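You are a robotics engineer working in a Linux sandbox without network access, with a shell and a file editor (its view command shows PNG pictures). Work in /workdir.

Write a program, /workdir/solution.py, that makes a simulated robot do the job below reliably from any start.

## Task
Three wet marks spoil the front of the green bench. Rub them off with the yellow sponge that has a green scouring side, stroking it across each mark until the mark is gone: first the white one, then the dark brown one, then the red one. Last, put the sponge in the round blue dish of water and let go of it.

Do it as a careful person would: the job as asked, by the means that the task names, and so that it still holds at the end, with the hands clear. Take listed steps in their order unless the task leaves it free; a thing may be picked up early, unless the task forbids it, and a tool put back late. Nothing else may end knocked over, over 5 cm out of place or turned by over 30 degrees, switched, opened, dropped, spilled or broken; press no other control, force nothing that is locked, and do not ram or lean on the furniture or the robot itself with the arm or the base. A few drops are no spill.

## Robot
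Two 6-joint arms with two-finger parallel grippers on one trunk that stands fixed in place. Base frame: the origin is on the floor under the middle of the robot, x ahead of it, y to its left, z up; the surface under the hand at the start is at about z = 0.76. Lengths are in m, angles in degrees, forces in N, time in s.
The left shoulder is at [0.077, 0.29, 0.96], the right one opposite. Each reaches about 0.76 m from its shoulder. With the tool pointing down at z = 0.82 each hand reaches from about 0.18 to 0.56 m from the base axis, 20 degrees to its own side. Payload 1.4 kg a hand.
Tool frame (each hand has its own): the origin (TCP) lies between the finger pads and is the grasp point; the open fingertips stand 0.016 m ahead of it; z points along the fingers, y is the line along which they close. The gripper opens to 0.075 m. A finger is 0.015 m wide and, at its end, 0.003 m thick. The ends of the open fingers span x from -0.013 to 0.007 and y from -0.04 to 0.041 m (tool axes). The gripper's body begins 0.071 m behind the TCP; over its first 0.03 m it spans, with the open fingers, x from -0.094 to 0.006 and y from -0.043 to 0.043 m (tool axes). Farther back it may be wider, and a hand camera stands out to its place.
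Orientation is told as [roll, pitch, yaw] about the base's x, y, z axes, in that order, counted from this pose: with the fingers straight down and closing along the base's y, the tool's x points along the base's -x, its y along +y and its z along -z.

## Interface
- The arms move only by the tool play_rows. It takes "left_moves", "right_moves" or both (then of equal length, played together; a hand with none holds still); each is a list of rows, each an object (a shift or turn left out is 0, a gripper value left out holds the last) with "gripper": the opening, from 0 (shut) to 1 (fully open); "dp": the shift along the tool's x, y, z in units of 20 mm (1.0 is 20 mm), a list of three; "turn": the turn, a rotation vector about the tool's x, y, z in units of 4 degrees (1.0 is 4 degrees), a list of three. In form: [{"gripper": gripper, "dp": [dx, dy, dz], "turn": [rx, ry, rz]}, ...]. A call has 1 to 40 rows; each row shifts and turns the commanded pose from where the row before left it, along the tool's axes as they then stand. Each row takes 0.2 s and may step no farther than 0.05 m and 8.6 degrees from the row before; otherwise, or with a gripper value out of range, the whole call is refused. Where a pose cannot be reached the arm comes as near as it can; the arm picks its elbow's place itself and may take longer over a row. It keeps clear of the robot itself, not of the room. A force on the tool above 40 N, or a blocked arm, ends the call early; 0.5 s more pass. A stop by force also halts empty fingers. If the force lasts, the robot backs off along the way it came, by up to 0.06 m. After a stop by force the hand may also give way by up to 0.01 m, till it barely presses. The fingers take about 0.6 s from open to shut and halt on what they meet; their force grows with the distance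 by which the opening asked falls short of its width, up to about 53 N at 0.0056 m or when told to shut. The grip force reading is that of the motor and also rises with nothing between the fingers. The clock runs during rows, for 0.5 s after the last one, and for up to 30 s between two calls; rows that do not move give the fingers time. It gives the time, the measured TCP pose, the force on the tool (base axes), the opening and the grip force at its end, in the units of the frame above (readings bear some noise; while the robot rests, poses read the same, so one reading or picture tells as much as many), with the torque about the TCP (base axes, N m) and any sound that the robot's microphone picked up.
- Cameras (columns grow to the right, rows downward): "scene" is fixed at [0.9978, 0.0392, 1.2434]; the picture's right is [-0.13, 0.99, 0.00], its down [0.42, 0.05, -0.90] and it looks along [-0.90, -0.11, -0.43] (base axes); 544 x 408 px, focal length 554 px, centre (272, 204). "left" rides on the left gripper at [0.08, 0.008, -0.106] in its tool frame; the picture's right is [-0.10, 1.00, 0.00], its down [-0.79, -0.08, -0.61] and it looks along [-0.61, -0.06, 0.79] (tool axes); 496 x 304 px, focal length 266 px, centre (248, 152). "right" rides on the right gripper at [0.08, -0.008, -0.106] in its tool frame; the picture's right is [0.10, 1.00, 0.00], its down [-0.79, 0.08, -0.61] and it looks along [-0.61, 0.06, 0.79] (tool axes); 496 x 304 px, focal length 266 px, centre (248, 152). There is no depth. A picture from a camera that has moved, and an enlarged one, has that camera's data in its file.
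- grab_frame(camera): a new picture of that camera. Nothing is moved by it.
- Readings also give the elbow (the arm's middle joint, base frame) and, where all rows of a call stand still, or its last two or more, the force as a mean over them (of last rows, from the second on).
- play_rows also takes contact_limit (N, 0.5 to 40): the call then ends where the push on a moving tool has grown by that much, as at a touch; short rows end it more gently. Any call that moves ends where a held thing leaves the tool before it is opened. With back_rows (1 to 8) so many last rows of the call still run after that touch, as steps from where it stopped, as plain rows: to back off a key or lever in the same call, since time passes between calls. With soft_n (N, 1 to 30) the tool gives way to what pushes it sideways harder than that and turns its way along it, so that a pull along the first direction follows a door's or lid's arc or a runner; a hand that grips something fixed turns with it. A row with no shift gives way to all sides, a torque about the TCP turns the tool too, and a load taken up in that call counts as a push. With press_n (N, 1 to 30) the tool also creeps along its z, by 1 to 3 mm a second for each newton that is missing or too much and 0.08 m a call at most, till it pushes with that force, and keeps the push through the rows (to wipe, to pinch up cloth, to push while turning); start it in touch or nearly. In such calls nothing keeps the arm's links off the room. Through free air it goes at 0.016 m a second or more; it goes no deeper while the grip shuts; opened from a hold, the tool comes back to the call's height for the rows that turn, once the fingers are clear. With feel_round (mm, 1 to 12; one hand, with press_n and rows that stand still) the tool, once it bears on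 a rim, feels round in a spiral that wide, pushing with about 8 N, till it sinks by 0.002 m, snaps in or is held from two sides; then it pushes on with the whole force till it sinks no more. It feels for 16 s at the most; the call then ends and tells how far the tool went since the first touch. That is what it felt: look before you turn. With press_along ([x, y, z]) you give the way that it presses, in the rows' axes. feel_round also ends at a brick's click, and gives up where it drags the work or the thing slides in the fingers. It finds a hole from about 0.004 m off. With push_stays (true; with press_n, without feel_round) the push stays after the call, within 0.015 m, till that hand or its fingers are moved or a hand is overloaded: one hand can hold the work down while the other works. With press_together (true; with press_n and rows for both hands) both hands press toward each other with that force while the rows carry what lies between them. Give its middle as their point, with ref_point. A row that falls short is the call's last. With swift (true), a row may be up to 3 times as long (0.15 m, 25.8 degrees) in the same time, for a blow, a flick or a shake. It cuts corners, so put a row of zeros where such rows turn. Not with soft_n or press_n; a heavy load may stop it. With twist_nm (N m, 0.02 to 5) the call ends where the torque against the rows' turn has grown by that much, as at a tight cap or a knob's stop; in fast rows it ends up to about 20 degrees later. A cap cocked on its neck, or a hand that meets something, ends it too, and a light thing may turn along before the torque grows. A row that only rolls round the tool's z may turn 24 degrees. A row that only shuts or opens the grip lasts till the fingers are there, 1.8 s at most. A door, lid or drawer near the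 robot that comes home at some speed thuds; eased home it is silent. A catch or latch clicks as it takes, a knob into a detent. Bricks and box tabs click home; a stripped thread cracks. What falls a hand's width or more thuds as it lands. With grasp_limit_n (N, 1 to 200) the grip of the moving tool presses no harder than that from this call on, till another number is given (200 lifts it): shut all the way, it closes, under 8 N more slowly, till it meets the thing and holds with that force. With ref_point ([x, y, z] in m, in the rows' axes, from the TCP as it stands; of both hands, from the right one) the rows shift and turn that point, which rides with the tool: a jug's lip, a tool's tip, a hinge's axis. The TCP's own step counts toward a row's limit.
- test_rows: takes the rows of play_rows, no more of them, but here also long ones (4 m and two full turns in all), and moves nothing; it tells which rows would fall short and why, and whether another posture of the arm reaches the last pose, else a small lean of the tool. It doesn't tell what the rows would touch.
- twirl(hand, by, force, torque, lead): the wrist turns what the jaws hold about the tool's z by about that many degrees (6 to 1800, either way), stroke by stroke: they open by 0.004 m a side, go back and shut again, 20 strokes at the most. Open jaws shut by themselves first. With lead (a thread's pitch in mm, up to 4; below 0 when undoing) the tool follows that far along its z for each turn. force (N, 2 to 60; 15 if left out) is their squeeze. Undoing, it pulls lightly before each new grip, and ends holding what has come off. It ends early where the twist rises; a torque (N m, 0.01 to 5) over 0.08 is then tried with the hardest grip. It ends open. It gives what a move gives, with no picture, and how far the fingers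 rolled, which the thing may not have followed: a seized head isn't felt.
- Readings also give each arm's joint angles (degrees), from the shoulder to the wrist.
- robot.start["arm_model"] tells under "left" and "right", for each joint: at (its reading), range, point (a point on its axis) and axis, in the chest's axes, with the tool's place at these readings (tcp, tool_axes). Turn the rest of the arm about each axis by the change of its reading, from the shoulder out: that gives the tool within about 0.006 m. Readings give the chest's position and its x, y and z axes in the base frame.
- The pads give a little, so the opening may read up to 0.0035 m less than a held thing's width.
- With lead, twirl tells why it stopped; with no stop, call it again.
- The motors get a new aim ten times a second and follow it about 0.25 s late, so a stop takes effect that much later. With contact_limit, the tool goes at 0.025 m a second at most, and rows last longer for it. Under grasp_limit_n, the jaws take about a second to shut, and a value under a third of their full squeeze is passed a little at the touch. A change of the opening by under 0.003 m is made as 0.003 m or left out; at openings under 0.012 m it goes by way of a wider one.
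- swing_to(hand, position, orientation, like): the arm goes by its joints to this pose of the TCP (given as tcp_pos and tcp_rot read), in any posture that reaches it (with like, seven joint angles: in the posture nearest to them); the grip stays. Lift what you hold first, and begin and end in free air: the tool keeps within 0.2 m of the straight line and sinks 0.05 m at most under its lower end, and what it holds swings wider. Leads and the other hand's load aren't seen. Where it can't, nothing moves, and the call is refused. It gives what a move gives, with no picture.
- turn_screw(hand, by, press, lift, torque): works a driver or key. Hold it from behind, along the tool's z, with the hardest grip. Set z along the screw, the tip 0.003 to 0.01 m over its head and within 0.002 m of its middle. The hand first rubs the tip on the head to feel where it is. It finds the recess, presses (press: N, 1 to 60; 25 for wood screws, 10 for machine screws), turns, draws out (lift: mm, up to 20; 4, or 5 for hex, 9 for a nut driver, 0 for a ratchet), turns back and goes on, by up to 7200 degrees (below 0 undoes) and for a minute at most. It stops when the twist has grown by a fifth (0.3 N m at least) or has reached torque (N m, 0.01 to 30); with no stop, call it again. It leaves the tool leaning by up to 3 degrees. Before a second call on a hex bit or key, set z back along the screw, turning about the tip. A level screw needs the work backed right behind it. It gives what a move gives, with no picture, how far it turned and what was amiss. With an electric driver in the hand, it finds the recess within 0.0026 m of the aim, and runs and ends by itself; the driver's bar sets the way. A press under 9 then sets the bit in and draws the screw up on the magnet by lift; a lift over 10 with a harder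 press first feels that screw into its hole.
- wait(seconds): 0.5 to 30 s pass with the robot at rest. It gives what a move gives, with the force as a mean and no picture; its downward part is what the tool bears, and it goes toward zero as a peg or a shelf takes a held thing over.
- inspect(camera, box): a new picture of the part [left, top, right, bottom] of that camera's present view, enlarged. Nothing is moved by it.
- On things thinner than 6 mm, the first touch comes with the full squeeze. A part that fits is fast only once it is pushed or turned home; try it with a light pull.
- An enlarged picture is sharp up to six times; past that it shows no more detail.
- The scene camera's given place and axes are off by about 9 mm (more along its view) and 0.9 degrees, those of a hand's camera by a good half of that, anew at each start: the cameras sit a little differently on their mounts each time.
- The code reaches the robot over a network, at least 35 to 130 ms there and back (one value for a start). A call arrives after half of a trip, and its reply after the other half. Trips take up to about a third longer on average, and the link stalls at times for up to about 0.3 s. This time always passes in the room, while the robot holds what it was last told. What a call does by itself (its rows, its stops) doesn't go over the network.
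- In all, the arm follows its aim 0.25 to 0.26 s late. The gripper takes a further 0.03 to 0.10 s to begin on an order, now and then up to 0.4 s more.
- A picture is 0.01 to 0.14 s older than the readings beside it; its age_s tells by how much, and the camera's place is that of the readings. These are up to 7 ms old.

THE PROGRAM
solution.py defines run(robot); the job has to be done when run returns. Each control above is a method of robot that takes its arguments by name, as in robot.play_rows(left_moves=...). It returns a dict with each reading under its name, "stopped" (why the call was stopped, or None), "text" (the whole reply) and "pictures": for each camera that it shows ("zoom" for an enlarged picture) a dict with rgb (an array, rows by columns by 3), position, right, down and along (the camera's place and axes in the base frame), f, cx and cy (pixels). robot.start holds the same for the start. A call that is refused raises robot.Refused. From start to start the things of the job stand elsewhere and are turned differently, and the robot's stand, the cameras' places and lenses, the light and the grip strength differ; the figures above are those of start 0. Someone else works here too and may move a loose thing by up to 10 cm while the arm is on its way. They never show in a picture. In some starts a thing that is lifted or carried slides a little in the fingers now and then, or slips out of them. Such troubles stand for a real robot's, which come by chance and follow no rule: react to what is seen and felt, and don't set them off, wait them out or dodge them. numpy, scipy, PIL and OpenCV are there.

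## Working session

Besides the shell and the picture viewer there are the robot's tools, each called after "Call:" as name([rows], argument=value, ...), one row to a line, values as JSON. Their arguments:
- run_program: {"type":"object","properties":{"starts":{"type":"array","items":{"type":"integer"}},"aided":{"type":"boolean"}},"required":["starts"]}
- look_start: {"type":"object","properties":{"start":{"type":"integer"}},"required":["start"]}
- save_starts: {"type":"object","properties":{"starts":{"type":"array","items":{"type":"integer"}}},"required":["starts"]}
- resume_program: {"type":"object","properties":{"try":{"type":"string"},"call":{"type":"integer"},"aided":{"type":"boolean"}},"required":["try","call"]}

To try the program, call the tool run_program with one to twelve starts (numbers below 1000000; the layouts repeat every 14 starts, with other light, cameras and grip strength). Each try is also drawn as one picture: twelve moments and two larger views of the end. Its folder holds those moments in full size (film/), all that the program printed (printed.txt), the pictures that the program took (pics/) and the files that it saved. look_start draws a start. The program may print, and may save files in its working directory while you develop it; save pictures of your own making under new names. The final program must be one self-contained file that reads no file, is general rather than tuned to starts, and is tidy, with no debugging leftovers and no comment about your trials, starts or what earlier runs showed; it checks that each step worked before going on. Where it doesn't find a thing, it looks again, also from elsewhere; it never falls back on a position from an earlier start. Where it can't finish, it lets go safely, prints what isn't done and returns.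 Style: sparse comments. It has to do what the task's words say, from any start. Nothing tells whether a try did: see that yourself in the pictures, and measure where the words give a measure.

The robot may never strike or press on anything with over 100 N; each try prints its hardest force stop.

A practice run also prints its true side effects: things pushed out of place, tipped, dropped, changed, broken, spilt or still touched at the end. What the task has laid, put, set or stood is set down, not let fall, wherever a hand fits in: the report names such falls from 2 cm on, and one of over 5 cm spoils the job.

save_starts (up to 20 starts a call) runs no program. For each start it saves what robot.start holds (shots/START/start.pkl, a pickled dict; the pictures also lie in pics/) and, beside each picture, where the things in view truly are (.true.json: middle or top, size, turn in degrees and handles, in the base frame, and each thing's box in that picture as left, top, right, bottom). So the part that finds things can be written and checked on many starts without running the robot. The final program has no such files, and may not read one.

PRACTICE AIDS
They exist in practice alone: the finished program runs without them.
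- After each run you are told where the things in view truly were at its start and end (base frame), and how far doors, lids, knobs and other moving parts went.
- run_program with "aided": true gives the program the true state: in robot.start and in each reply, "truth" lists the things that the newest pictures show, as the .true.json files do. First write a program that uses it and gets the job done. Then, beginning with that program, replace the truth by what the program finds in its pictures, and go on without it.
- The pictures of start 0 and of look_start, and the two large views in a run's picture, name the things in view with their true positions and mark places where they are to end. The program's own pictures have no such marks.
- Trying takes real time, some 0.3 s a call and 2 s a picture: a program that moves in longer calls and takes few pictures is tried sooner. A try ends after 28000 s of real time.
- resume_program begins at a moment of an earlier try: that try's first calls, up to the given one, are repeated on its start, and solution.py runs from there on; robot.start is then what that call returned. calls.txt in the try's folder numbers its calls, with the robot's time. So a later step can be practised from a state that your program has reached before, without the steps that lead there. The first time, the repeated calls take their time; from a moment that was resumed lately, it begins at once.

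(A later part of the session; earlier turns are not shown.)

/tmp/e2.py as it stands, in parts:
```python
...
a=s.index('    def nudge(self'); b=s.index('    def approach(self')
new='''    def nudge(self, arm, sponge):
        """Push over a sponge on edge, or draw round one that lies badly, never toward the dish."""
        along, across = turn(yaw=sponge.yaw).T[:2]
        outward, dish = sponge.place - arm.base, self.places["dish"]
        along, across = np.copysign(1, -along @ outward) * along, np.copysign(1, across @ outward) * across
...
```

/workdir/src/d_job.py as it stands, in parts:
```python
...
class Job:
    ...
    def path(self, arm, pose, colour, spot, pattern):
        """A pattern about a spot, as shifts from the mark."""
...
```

View /tmp/chk1.png

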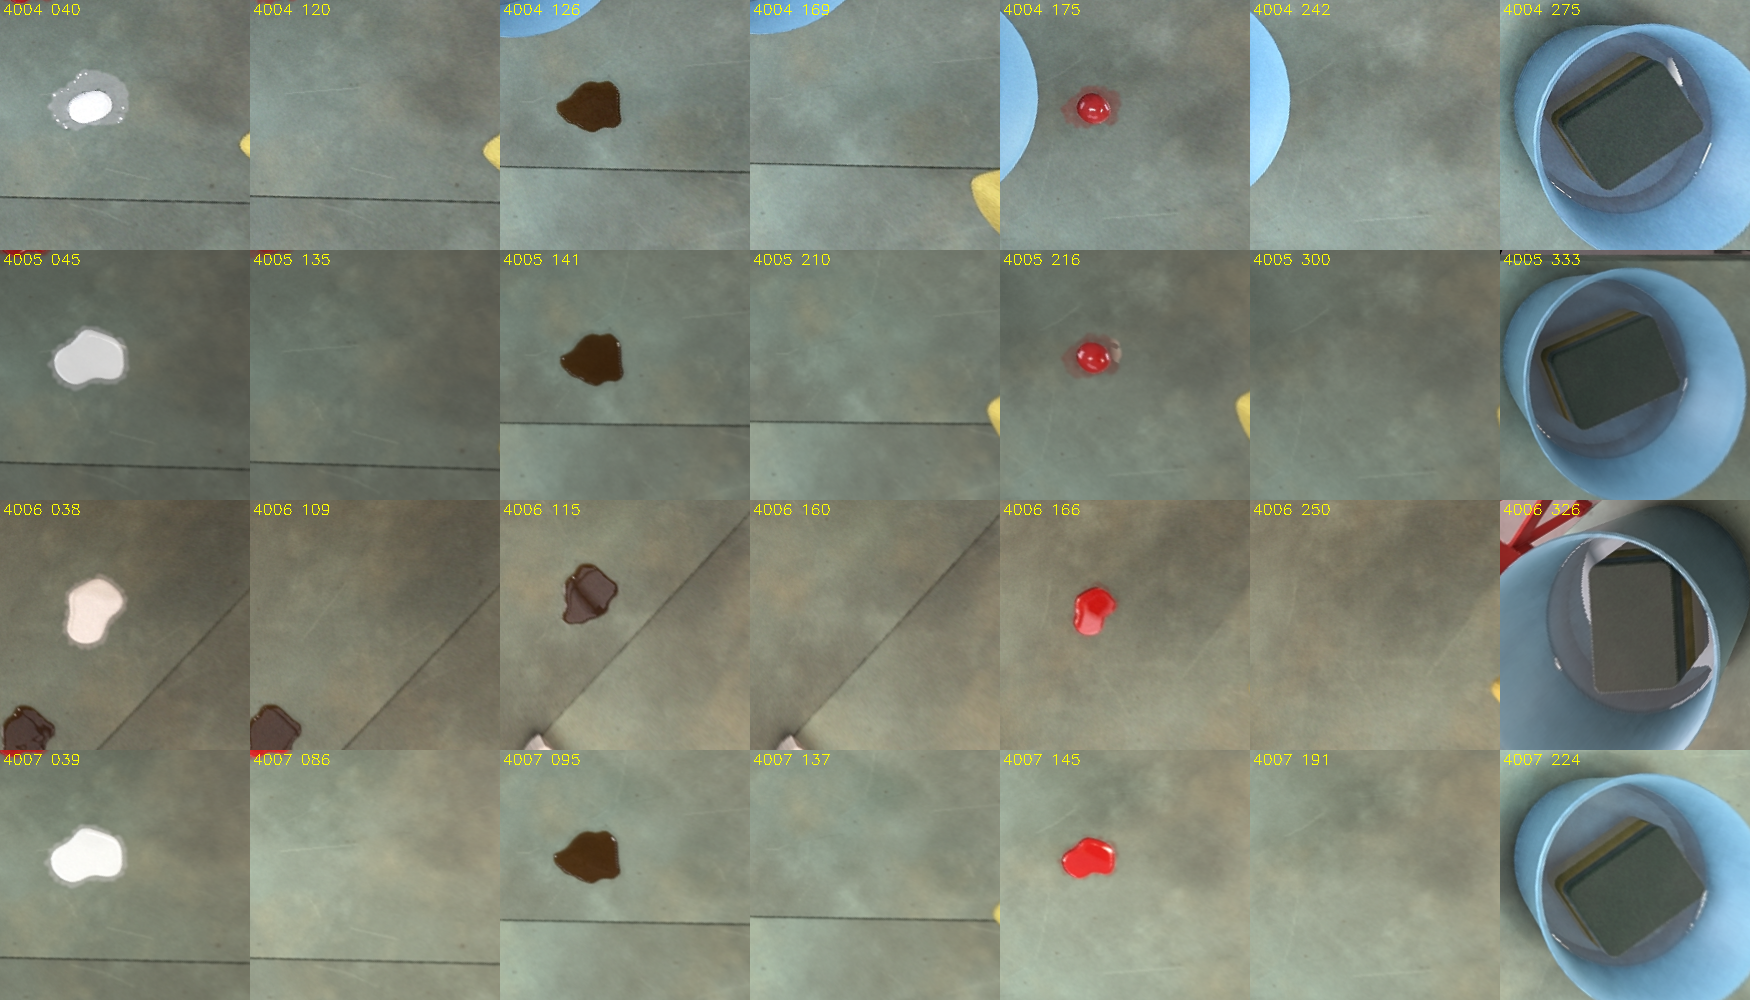

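View /tmp/chk2.png

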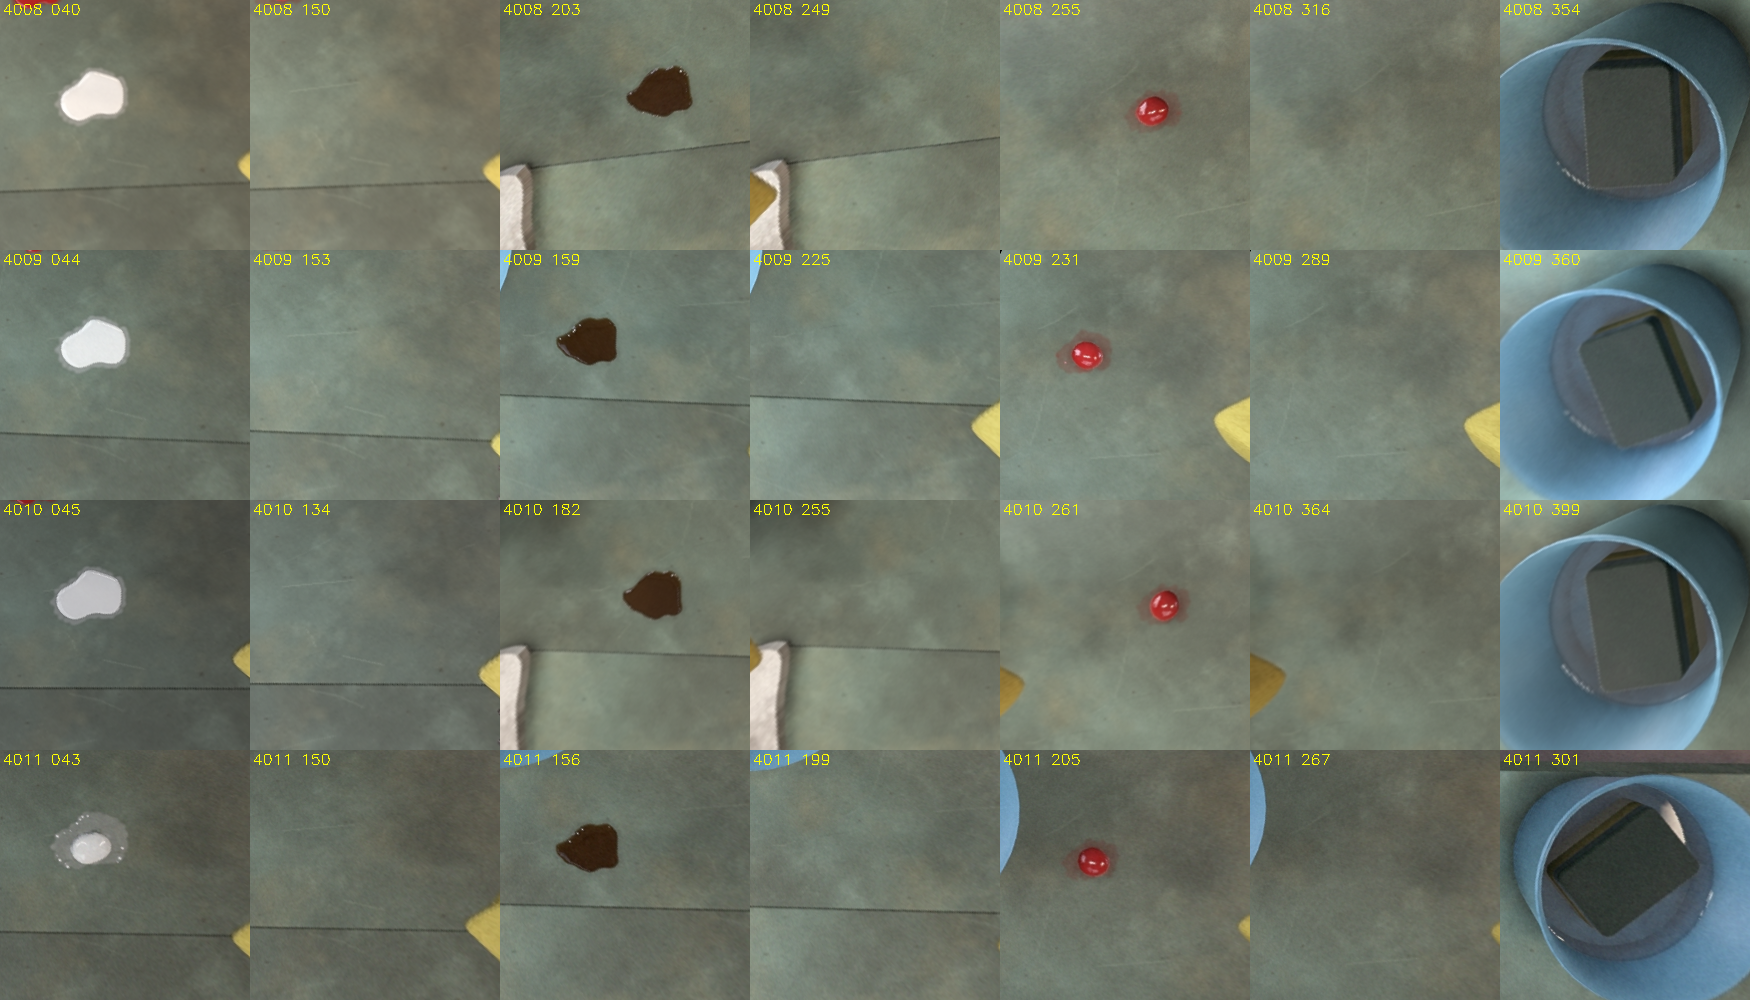

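View /tmp/chk3.png

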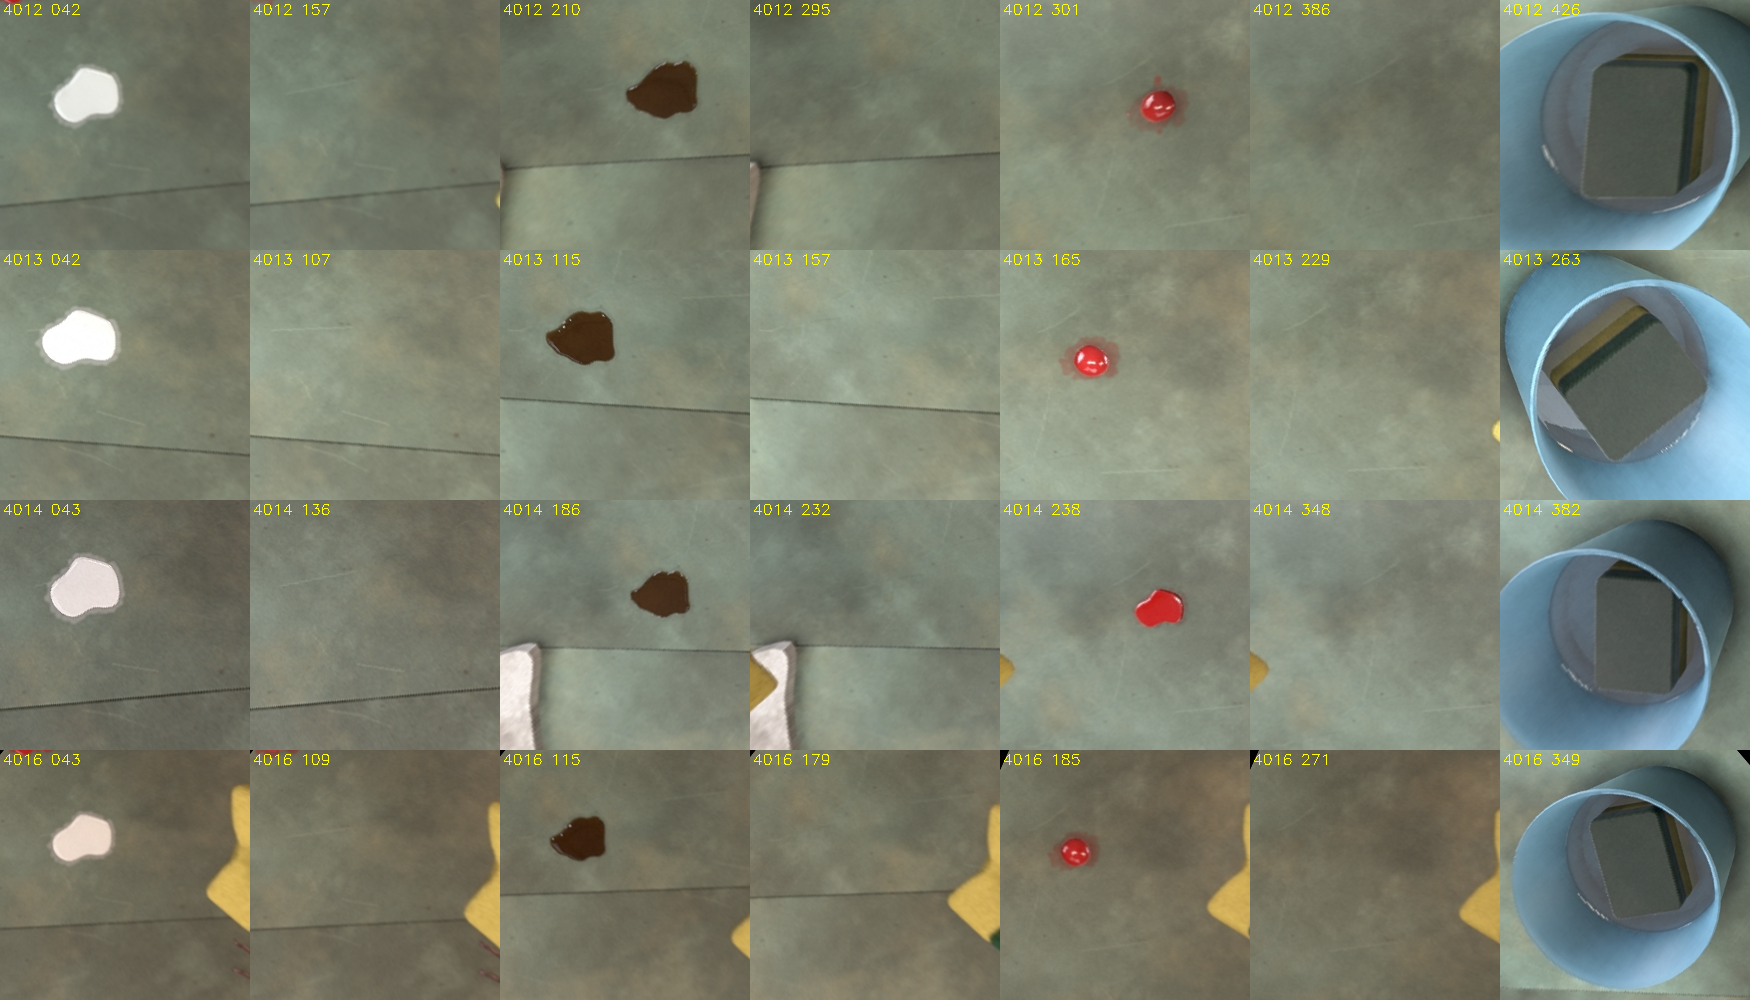

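View /workdir/runs/050_start4016/film.png

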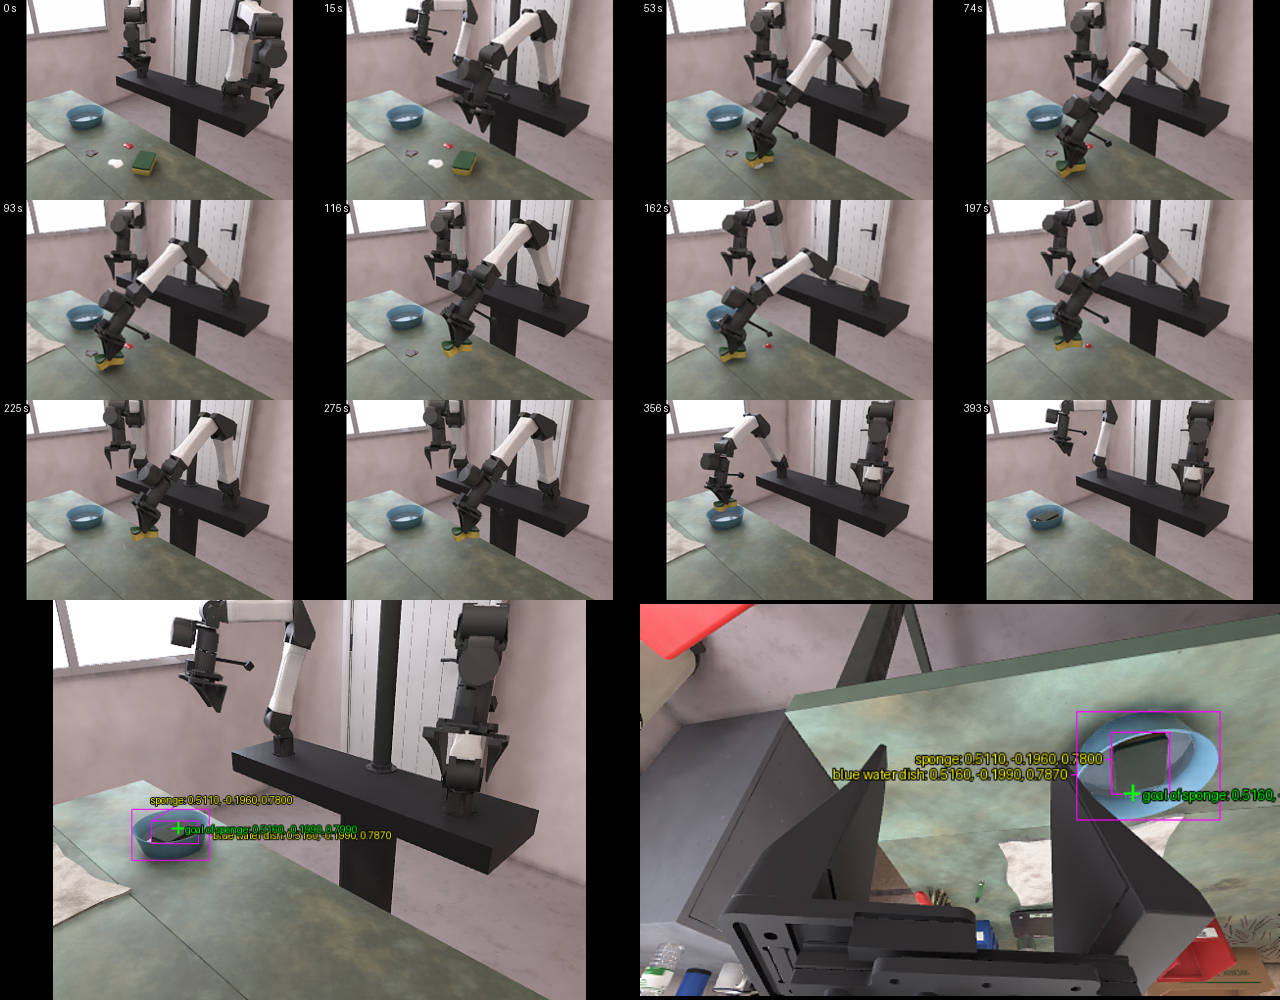

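```bash
cd /workdir; ls runs/050_start4016/pics | head -20; ls runs/050_start4016/film
```

```text
000_left.json
000_left.png
000_right.json
000_right.png
000_scene.json
000_scene.png
002_left.json
002_left.png
004_left.json
004_left.png
007_right.json
007_right.png
009_right.json
009_right.png
010_scene.json
010_scene.png
011_scene.json
011_scene.png
016_left.json
016_left.png
00_0s.png
01_15s.png
02_53s.png
03_74s.png
04_93s.png
05_116s.png
06_162s.png
07_197s.png
08_225s.png
09_275s.png
10_356s.png
11_393s.png
```

```bash
cd /workdir; python - <<'E'
import glob,json,cv2,numpy as np
from PIL import Image
def load(p):
    j=json.load(open(p[:-4]+'.json')); d={k:np.array(v) if isinstance(v,list) else v for k,v in j.items()}
    d['rgb']=np.array(Image.open(p).convert('RGB')); return d
def project(pic,P):
    d=P-pic['position']; z=np.maximum(d@pic['along'],1e-3)
    return np.stack([pic['cx']+pic['f']*(d@pic['right'])/z,pic['cy']+pic['f']*(d@pic['down'])/z],-1)
ims=[]
for n in ('002_left','007_right','009_right','043_zoom'):
    p=glob.glob(f'runs/050_start4016/pics/{n[:3]}_*.png')[0]; pic=load(p)
    x,y=np.meshgrid(np.linspace(.42,.85,430),np.linspace(-.02,.41,430),indexing='ij')
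    uv=(project(pic,np.stack([x,y,x*0+.76],-1))-.5).astype(np.float32)
    im=cv2.remap(pic['rgb'],uv[...,0],uv[...,1],cv2.INTER_CUBIC)[...,::-1].copy()
    cv2.putText(im,p.split('/')[-1],(2,14),0,.5,(0,255,255),1); ims.append(im)
cv2.imwrite('/tmp/a.png',np.hstack(ims))
E
```

```text
(no output)
```

View /tmp/a.png

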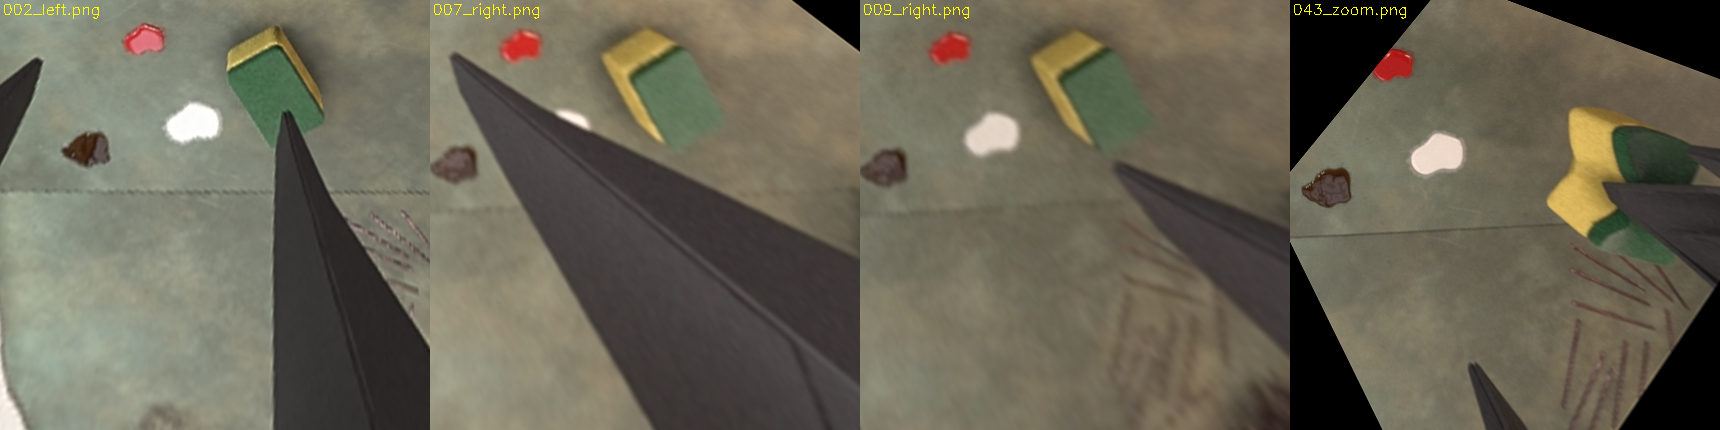

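Call:
run_program(starts=[70011,70013,70012,70010,70008,70004,70006,70000,70002,70007,70005,70009])

```text
start 70011: the program ran to its end; ended at 419 s after 344 calls; force stops 0; side effects: none; picture: runs/051_start70011/film.png
truly, at the start (base frame, m): sponge middle [0.491, 0.206, 0.776]; blue water dish middle [0.467, -0.265, 0.787], turned -16.0 degrees
truly, at the end (base frame, m): sponge middle [0.472, -0.26, 0.78]; blue water dish middle [0.471, -0.265, 0.787], turned -16.0 degrees
done

start 70013: the program ran to its end; ended at 365 s after 298 calls; force stops 0; side effects: none; picture: runs/051_start70013/film.png
truly, at the start (base frame, m): sponge middle [0.462, 0.195, 0.776]; blue water dish middle [0.373, -0.158, 0.787], turned -7.0 degrees
truly, at the end (base frame, m): sponge middle [0.374, -0.155, 0.78]; blue water dish middle [0.373, -0.158, 0.787], turned -7.0 degrees
done

start 70012: the program ran to its end; ended at 367 s after 307 calls; force stops 0; side effects: none; picture: runs/051_start70012/film.png
truly, at the start (base frame, m): sponge middle [0.538, 0.239, 0.776]; blue water dish middle [0.516, -0.199, 0.787], turned 127.0 degrees
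truly, at the end (base frame, m): sponge middle [0.507, -0.192, 0.78]; blue water dish middle [0.516, -0.199, 0.787], turned 127.0 degrees
done

start 70010: the program ran to its end; ended at 387 s after 316 calls; force stops 0; side effects: none; picture: runs/051_start70010/film.png
truly, at the start (base frame, m): sponge middle [0.54, 0.147, 0.776]; blue water dish middle [0.472, -0.302, 0.787], turned -172.0 degrees
truly, at the end (base frame, m): sponge middle [0.475, -0.294, 0.78]; blue water dish middle [0.48, -0.303, 0.787], turned -172.0 degrees
done

start 70008: the program ran to its end; ended at 338 s after 282 calls; force stops 0; side effects: none; picture: runs/051_start70008/film.png
truly, at the start (base frame, m): sponge middle [0.56, 0.167, 0.776]; blue water dish middle [0.501, -0.302, 0.787], turned 63.0 degrees
truly, at the end (base frame, m): sponge middle [0.511, -0.299, 0.78]; blue water dish middle [0.506, -0.302, 0.787], turned 63.0 degrees
done

start 70004: the program ran to its end; ended at 408 s after 319 calls; force stops 0; side effects: none; picture: runs/051_start70004/film.png
truly, at the start (base frame, m): sponge middle [0.566, 0.155, 0.776]; blue water dish middle [0.496, -0.307, 0.787], turned 79.0 degrees
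truly, at the end (base frame, m): sponge middle [0.498, -0.302, 0.78]; blue water dish middle [0.502, -0.307, 0.787], turned 79.0 degrees
done

start 70006: the program ran to its end; ended at 371 s after 309 calls; force stops 0; side effects: none; picture: runs/051_start70006/film.png
truly, at the start (base frame, m): sponge middle [0.486, 0.213, 0.776]; blue water dish middle [0.457, -0.235, 0.787], turned 154.0 degrees
truly, at the end (base frame, m): sponge middle [0.464, -0.227, 0.78]; blue water dish middle [0.466, -0.233, 0.787], turned 154.0 degrees
done

start 70000: the program ran to its end; ended at 323 s after 269 calls; force stops 0; side effects: none; picture: runs/051_start70000/film.png
truly, at the start (base frame, m): sponge middle [0.444, 0.137, 0.776]; blue water dish middle [0.368, -0.168, 0.787], turned 0.0 degrees; steel strip middle [0.636, 0.246, 0.761], turned 57.0 degrees; steel strip middle [0.645, 0.284, 0.761], turned 49.0 degrees; steel strip middle [0.659, 0.249, 0.761], turned 64.0 degrees
truly, at the end (base frame, m): sponge middle [0.365, -0.166, 0.78]; blue water dish middle [0.368, -0.169, 0.787], turned 0.0 degrees
done

start 70002: the program ran to its end; ended at 322 s after 264 calls; force stops 0; side effects: none; picture: runs/051_start70002/film.png
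truly, at the start (base frame, m): sponge middle [0.342, 0.136, 0.776]; blue water dish middle [0.585, -0.218, 0.787], turned 24.0 degrees; steel strip middle [0.418, 0.341, 0.761], turned 102.0 degrees; steel strip middle [0.396, 0.374, 0.761], turned 94.0 degrees; steel strip middle [0.431, 0.36, 0.761], turned 109.0 degrees; steel strip middle [0.38, 0.398, 0.761], turned 81.0 degrees; steel strip middle [0.451, 0.386, 0.761], turned 115.0 degrees; steel strip middle [0.523, 0.391, 0.761], turned 37.0 degrees; steel strip middle [0.434, 0.471, 0.761], turned 56.0 degrees
truly, at the end (base frame, m): sponge middle [0.586, -0.216, 0.78]; blue water dish middle [0.586, -0.218, 0.787], turned 24.0 degrees; steel strip middle [0.38, 0.398, 0.761], turned 81.0 degrees; steel strip middle [0.396, 0.374, 0.761], turned 94.0 degrees; steel strip middle [0.418, 0.341, 0.761], turned 102.0 degrees; steel strip middle [0.431, 0.36, 0.761], turned 109.0 degrees; steel strip middle [0.451, 0.386, 0.761], turned 115.0 degrees; steel strip middle [0.434, 0.471, 0.761], turned 56.0 degrees; steel strip middle [0.485, 0.473, 0.761], turned 40.0 degrees; steel strip middle [0.395, 0.591, 0.761], turned -86.0 degrees; perforated coating rack middle [0.079, 0.693, 1.189], turned -43.0 degrees; steel strip middle [0.502, 0.452, 0.761], turned 39.0 degrees; steel strip middle [0.523, 0.391, 0.761], turned 37.0 degrees; steel strip middle [0.427, 0.614, 0.78], turned 17.0 degrees; steel strip middle [0.536, 0.429, 0.761], turned 23.0 degrees; steel strip middle [0.454, 0.603, 0.765], turned -120.0 degrees
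done

start 70007: the program ran to its end; ended at 287 s after 250 calls; force stops 0; side effects: none; picture: runs/051_start70007/film.png
truly, at the start (base frame, m): sponge middle [0.504, 0.185, 0.776]; blue water dish middle [0.391, -0.133, 0.787], turned -170.0 degrees
truly, at the end (base frame, m): sponge middle [0.389, -0.139, 0.78]; blue water dish middle [0.392, -0.134, 0.787], turned -170.0 degrees
done

start 70005: the program ran to its end; ended at 383 s after 325 calls; force stops 0; side effects: none; picture: runs/051_start70005/film.png
truly, at the start (base frame, m): sponge middle [0.511, 0.193, 0.776]; blue water dish middle [0.465, -0.211, 0.787], turned 89.0 degrees
truly, at the end (base frame, m): sponge middle [0.467, -0.211, 0.78]; blue water dish middle [0.465, -0.211, 0.787], turned 89.0 degrees
done

start 70009: the program ran to its end; ended at 283 s after 241 calls; force stops 0; side effects: none; picture: runs/051_start70009/film.png
truly, at the start (base frame, m): sponge middle [0.503, 0.236, 0.776]; blue water dish middle [0.423, -0.198, 0.787], turned -51.0 degrees
truly, at the end (base frame, m): sponge middle [0.426, -0.193, 0.78]; blue water dish middle [0.423, -0.198, 0.787], turned -51.0 degrees
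done
```

```bash
cd /workdir; python dev/check.py /tmp/chk1.png 051_start70011 051_start70013 051_start70012 051_start70010; python dev/check.py /tmp/chk2.png 051_start70008 051_start70004 051_start70006 051_start70000; python dev/check.py /tmp/chk3.png 051_start70002 051_start70007 051_start70005 051_start70009; cmp solution.py final_v4.py && echo same; cat runs/05[01]_*/printed.txt | sort | uniq -c
```

```text
same
     24 done
```

View /tmp/chk1.png

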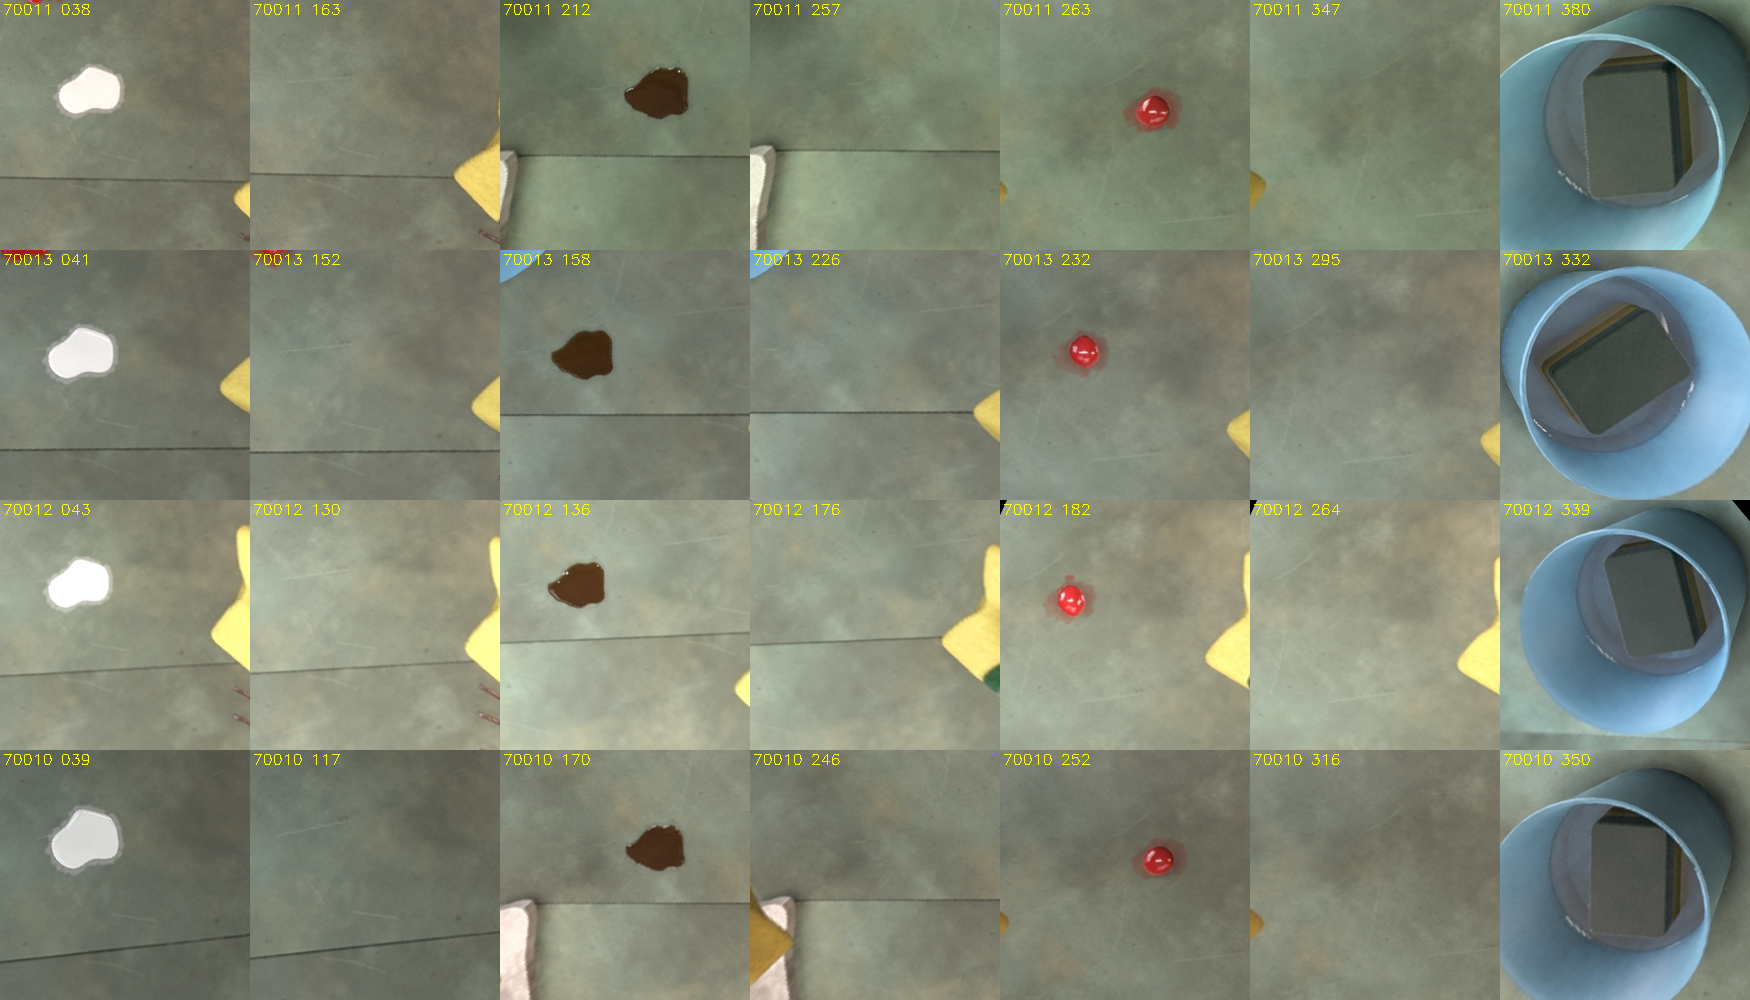

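View /tmp/chk2.png

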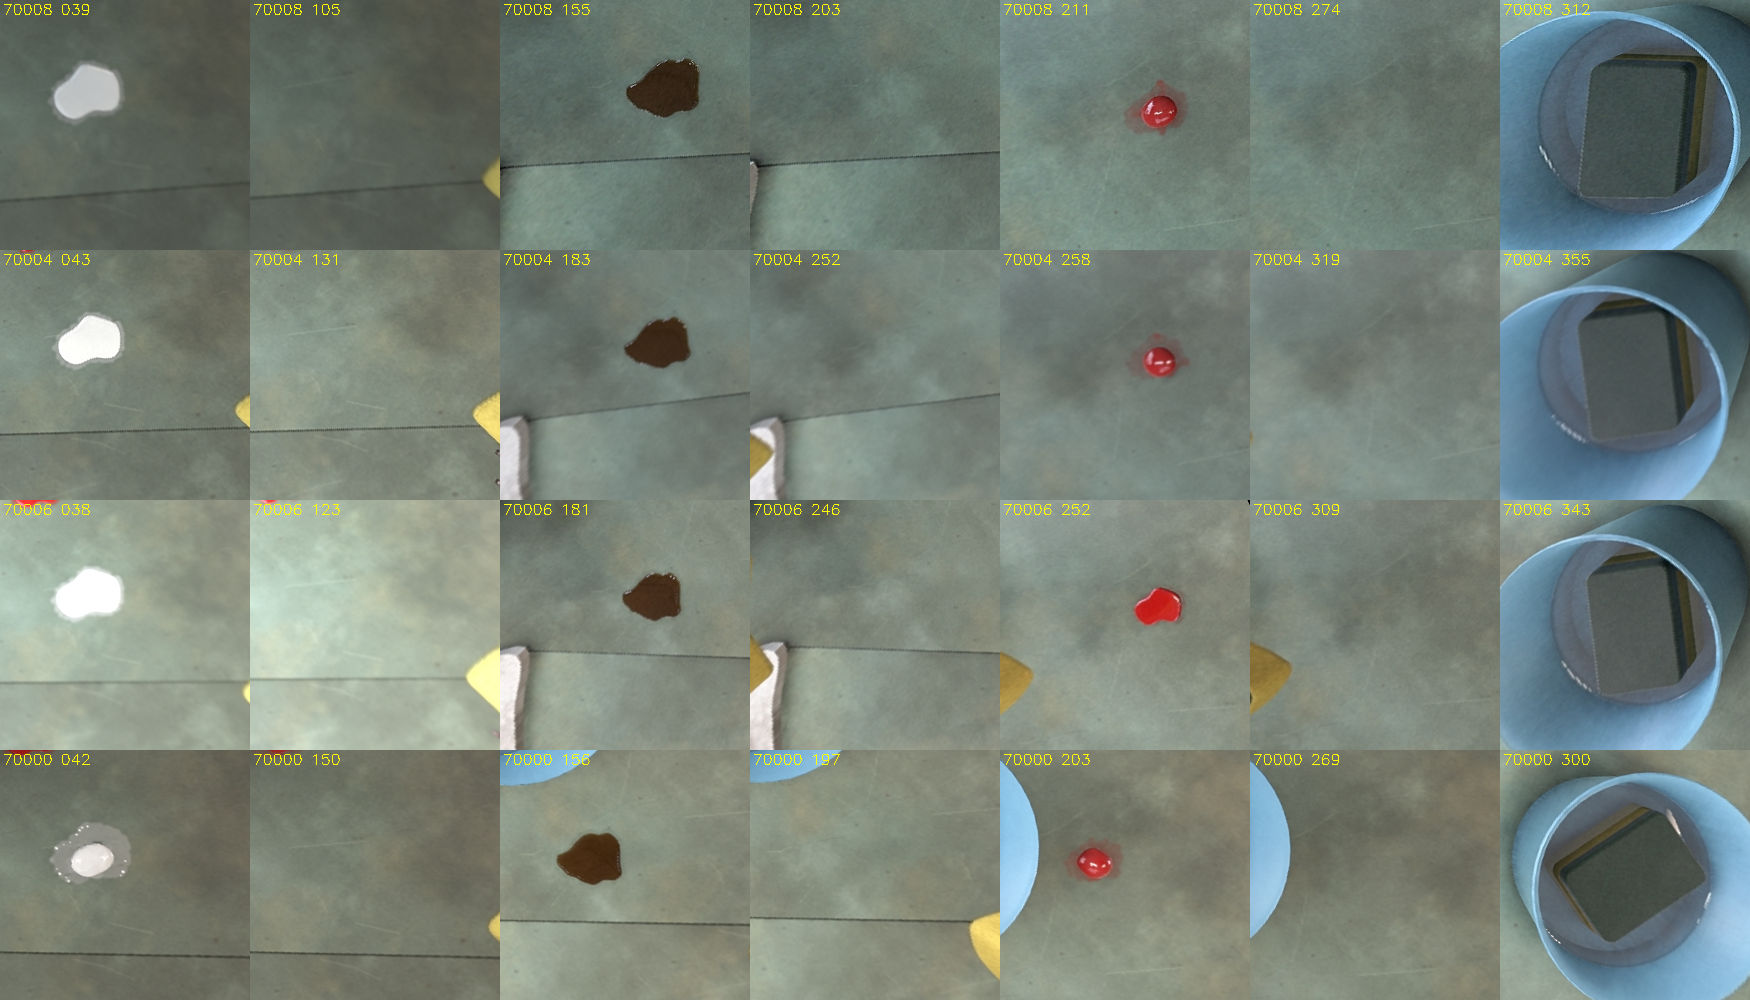

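View /tmp/chk3.png

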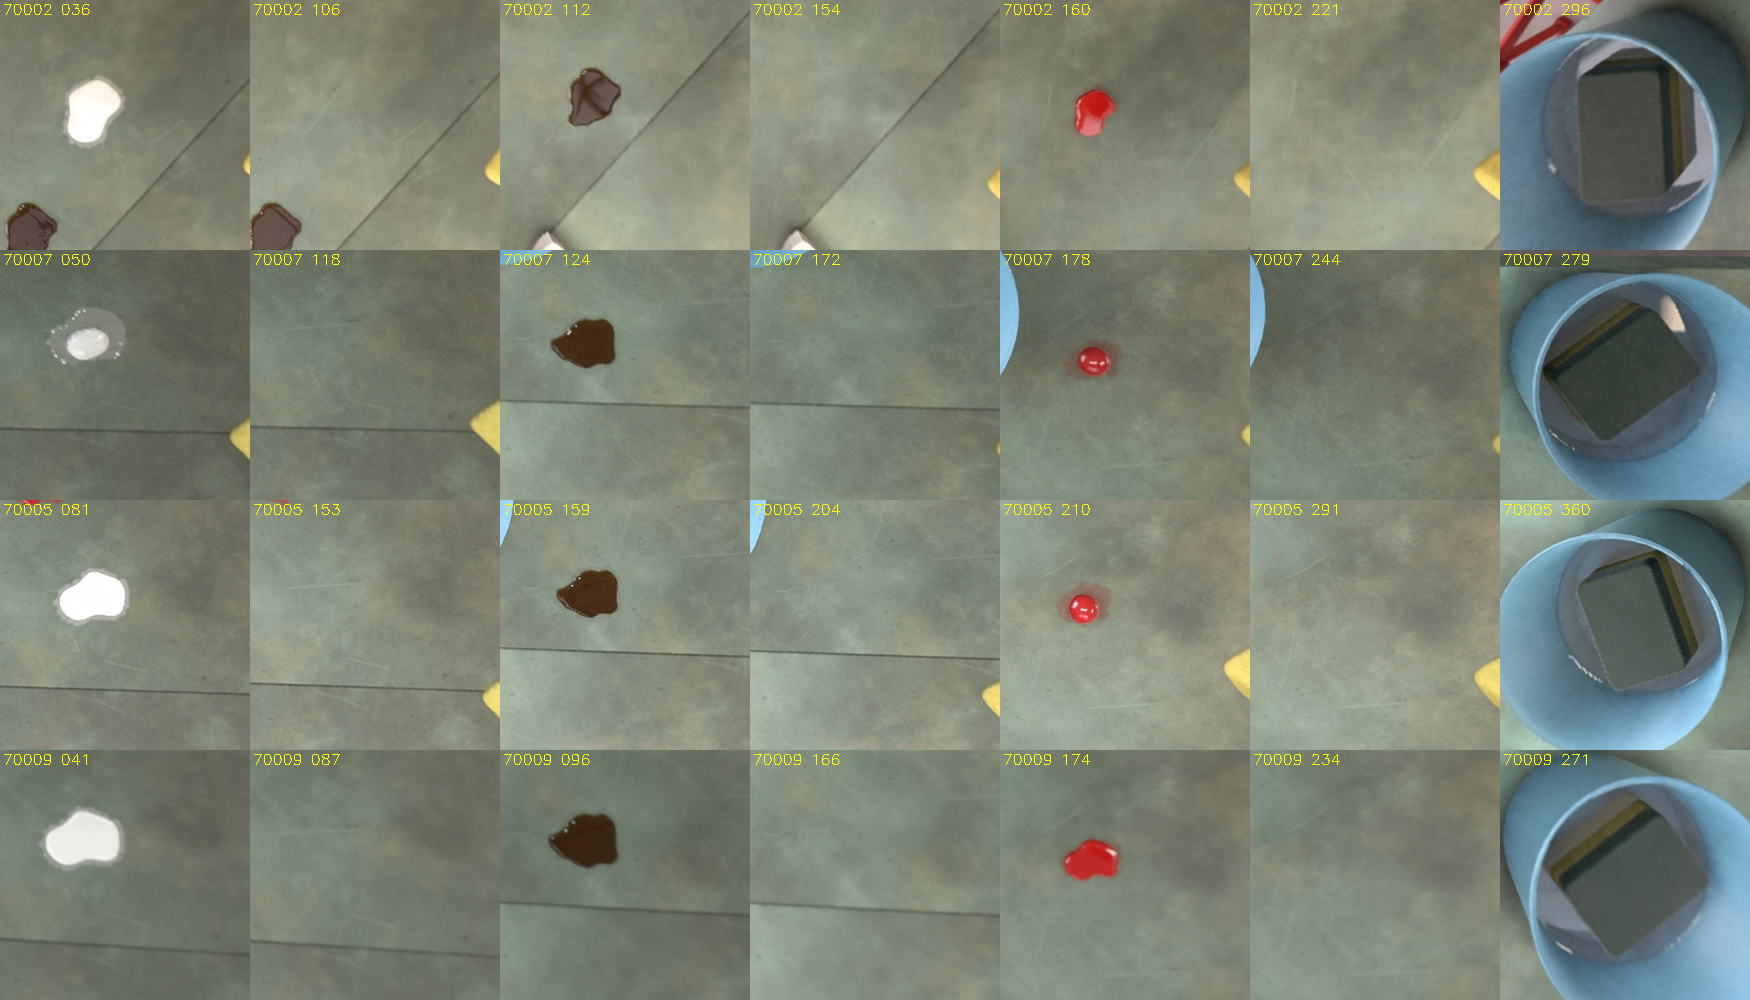

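```bash
cd /workdir; ls runs/051_start70005; sed -n 20,85p runs/051_start70005/calls.txt | cut -c1-200; echo; cat runs/05[01]_*/calls.txt | grep -o -i -E "stopped.{0,80}|refused.{0,60}" | sed -E 's/[0-9]+/N/g' | sort | uniq -c | sort -rn | head
```

```text
calls.txt
film
film.png
pics
printed.txt
solution.py
20 23.0 s play_rows
21 23.1 s grab_frame
22 24.3 s play_rows
23 25.1 s play_rows
24 25.2 s grab_frame
25 26.6 s play_rows
26 26.7 s grab_frame
27 28.3 s play_rows
28 28.4 s grab_frame
29 29.8 s play_rows
30 30.9 s grab_frame
31 35.8 s play_rows
32 37.0 s play_rows
33 38.1 s play_rows
34 39.1 s play_rows
35 40.1 s play_rows
36 41.1 s play_rows
37 42.0 s play_rows
38 43.0 s play_rows
39 44.0 s play_rows
40 45.0 s play_rows
41 46.6 s play_rows
42 48.3 s play_rows
43 48.4 s grab_frame
44 50.0 s play_rows
45 50.1 s grab_frame
46 51.3 s play_rows
47 52.1 s play_rows
48 53.9 s play_rows
49 54.9 s play_rows
50 54.9 s grab_frame
51 58.5 s play_rows
52 58.6 s grab_frame
53 60.2 s play_rows
54 60.3 s grab_frame
55 61.7 s play_rows
56 61.8 s grab_frame
57 62.6 s play_rows
58 62.7 s grab_frame
59 63.9 s play_rows
60 64.0 s grab_frame
61 65.4 s play_rows
62 65.5 s grab_frame
63 67.1 s play_rows
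64 67.2 s grab_frame
65 68.6 s play_rows
66 70.1 s play_rows
67 73.0 s play_rows
68 73.1 s grab_frame
69 73.3 s inspect
70 74.9 s play_rows
71 75.0 s inspect
72 76.4 s play_rows
73 77.4 s play_rows
74 78.3 s play_rows
75 79.3 s play_rows
76 80.3 s play_rows
77 80.4 s inspect
78 82.2 s play_rows
79 84.4 s play_rows
80 86.7 s play_rows
81 89.3 s play_rows
82 91.7 s play_rows
83 93.6 s play_rows
84 95.1 s play_rows
85 95.2 s inspect
```

View /workdir/runs/051_start70005/film.png

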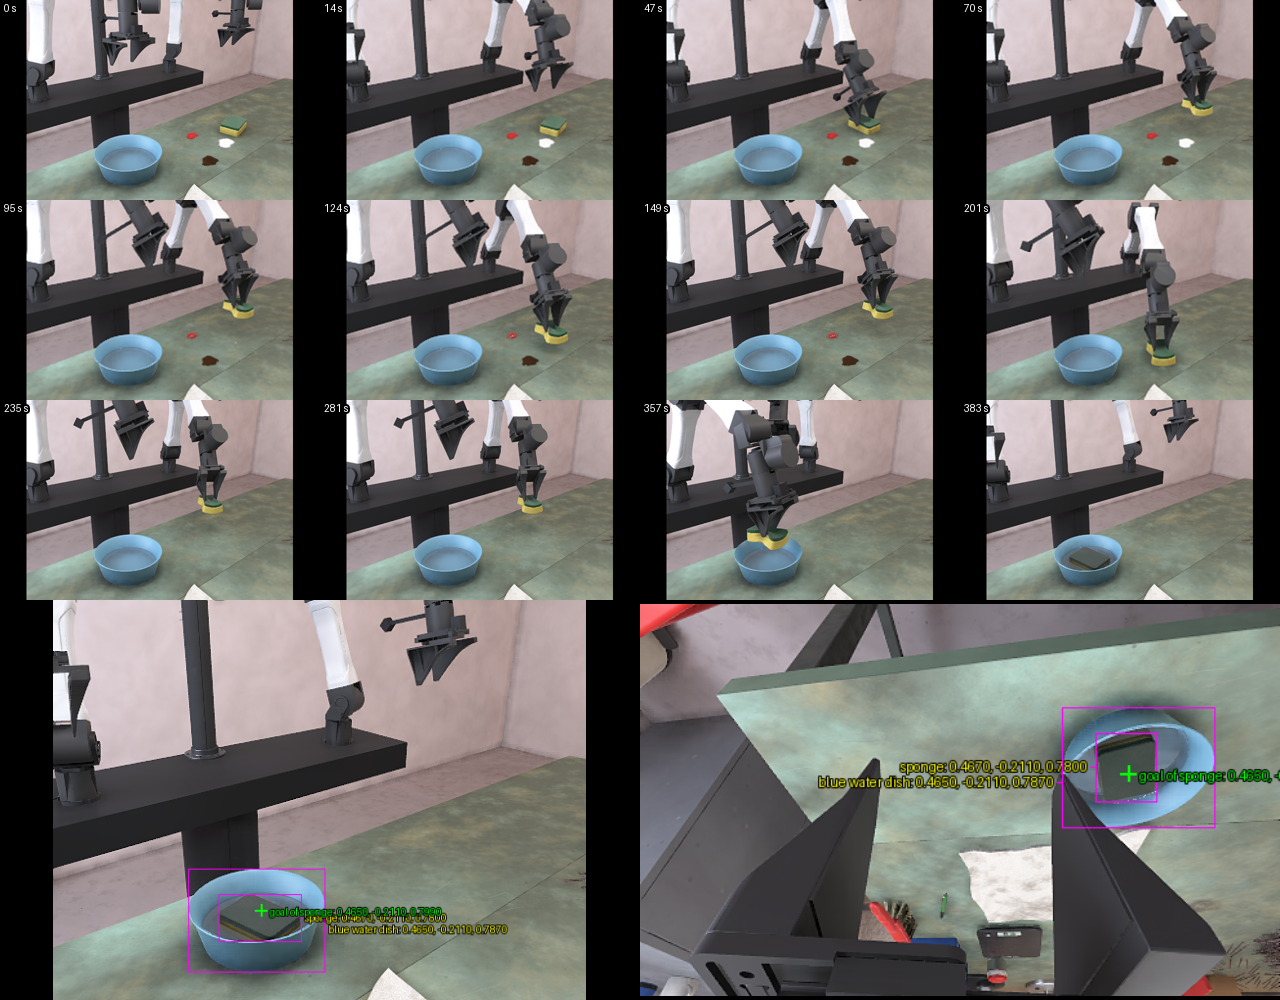

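```bash
cd /workdir; ls runs/051_start70005/pics/*.png | sed -n 8,24p; python - <<'E'
import glob,cv2,numpy as np,os
F=[p for p in sorted(glob.glob('runs/051_start70005/pics/*_left.png')) if 28<=int(os.path.basename(p)[:3])<=40 or 70<=int(os.path.basename(p)[:3])<=78]
ims=[]
for p in F:
    im=cv2.imread(p); cv2.putText(im,os.path.basename(p),(2,14),0,.5,(0,255,255),1); ims.append(im)
while len(ims)%4: ims.append(ims[0]*0)
cv2.imwrite('/tmp/a.png',np.vstack([np.hstack(ims[k:k+4]) for k in range(0,len(ims),4)]))
E
```

```text
runs/051_start70005/pics/010_scene.png
runs/051_start70005/pics/011_scene.png
runs/051_start70005/pics/016_left.png
runs/051_start70005/pics/019_left.png
runs/051_start70005/pics/021_left.png
runs/051_start70005/pics/024_left.png
runs/051_start70005/pics/028_left.png
runs/051_start70005/pics/030_left.png
runs/051_start70005/pics/032_left.png
runs/051_start70005/pics/035_left.png
runs/051_start70005/pics/051_left.png
runs/051_start70005/pics/053_left.png
runs/051_start70005/pics/059_left.png
runs/051_start70005/pics/062_left.png
runs/051_start70005/pics/064_left.png
runs/051_start70005/pics/066_left.png
runs/051_start70005/pics/068_left.png
```

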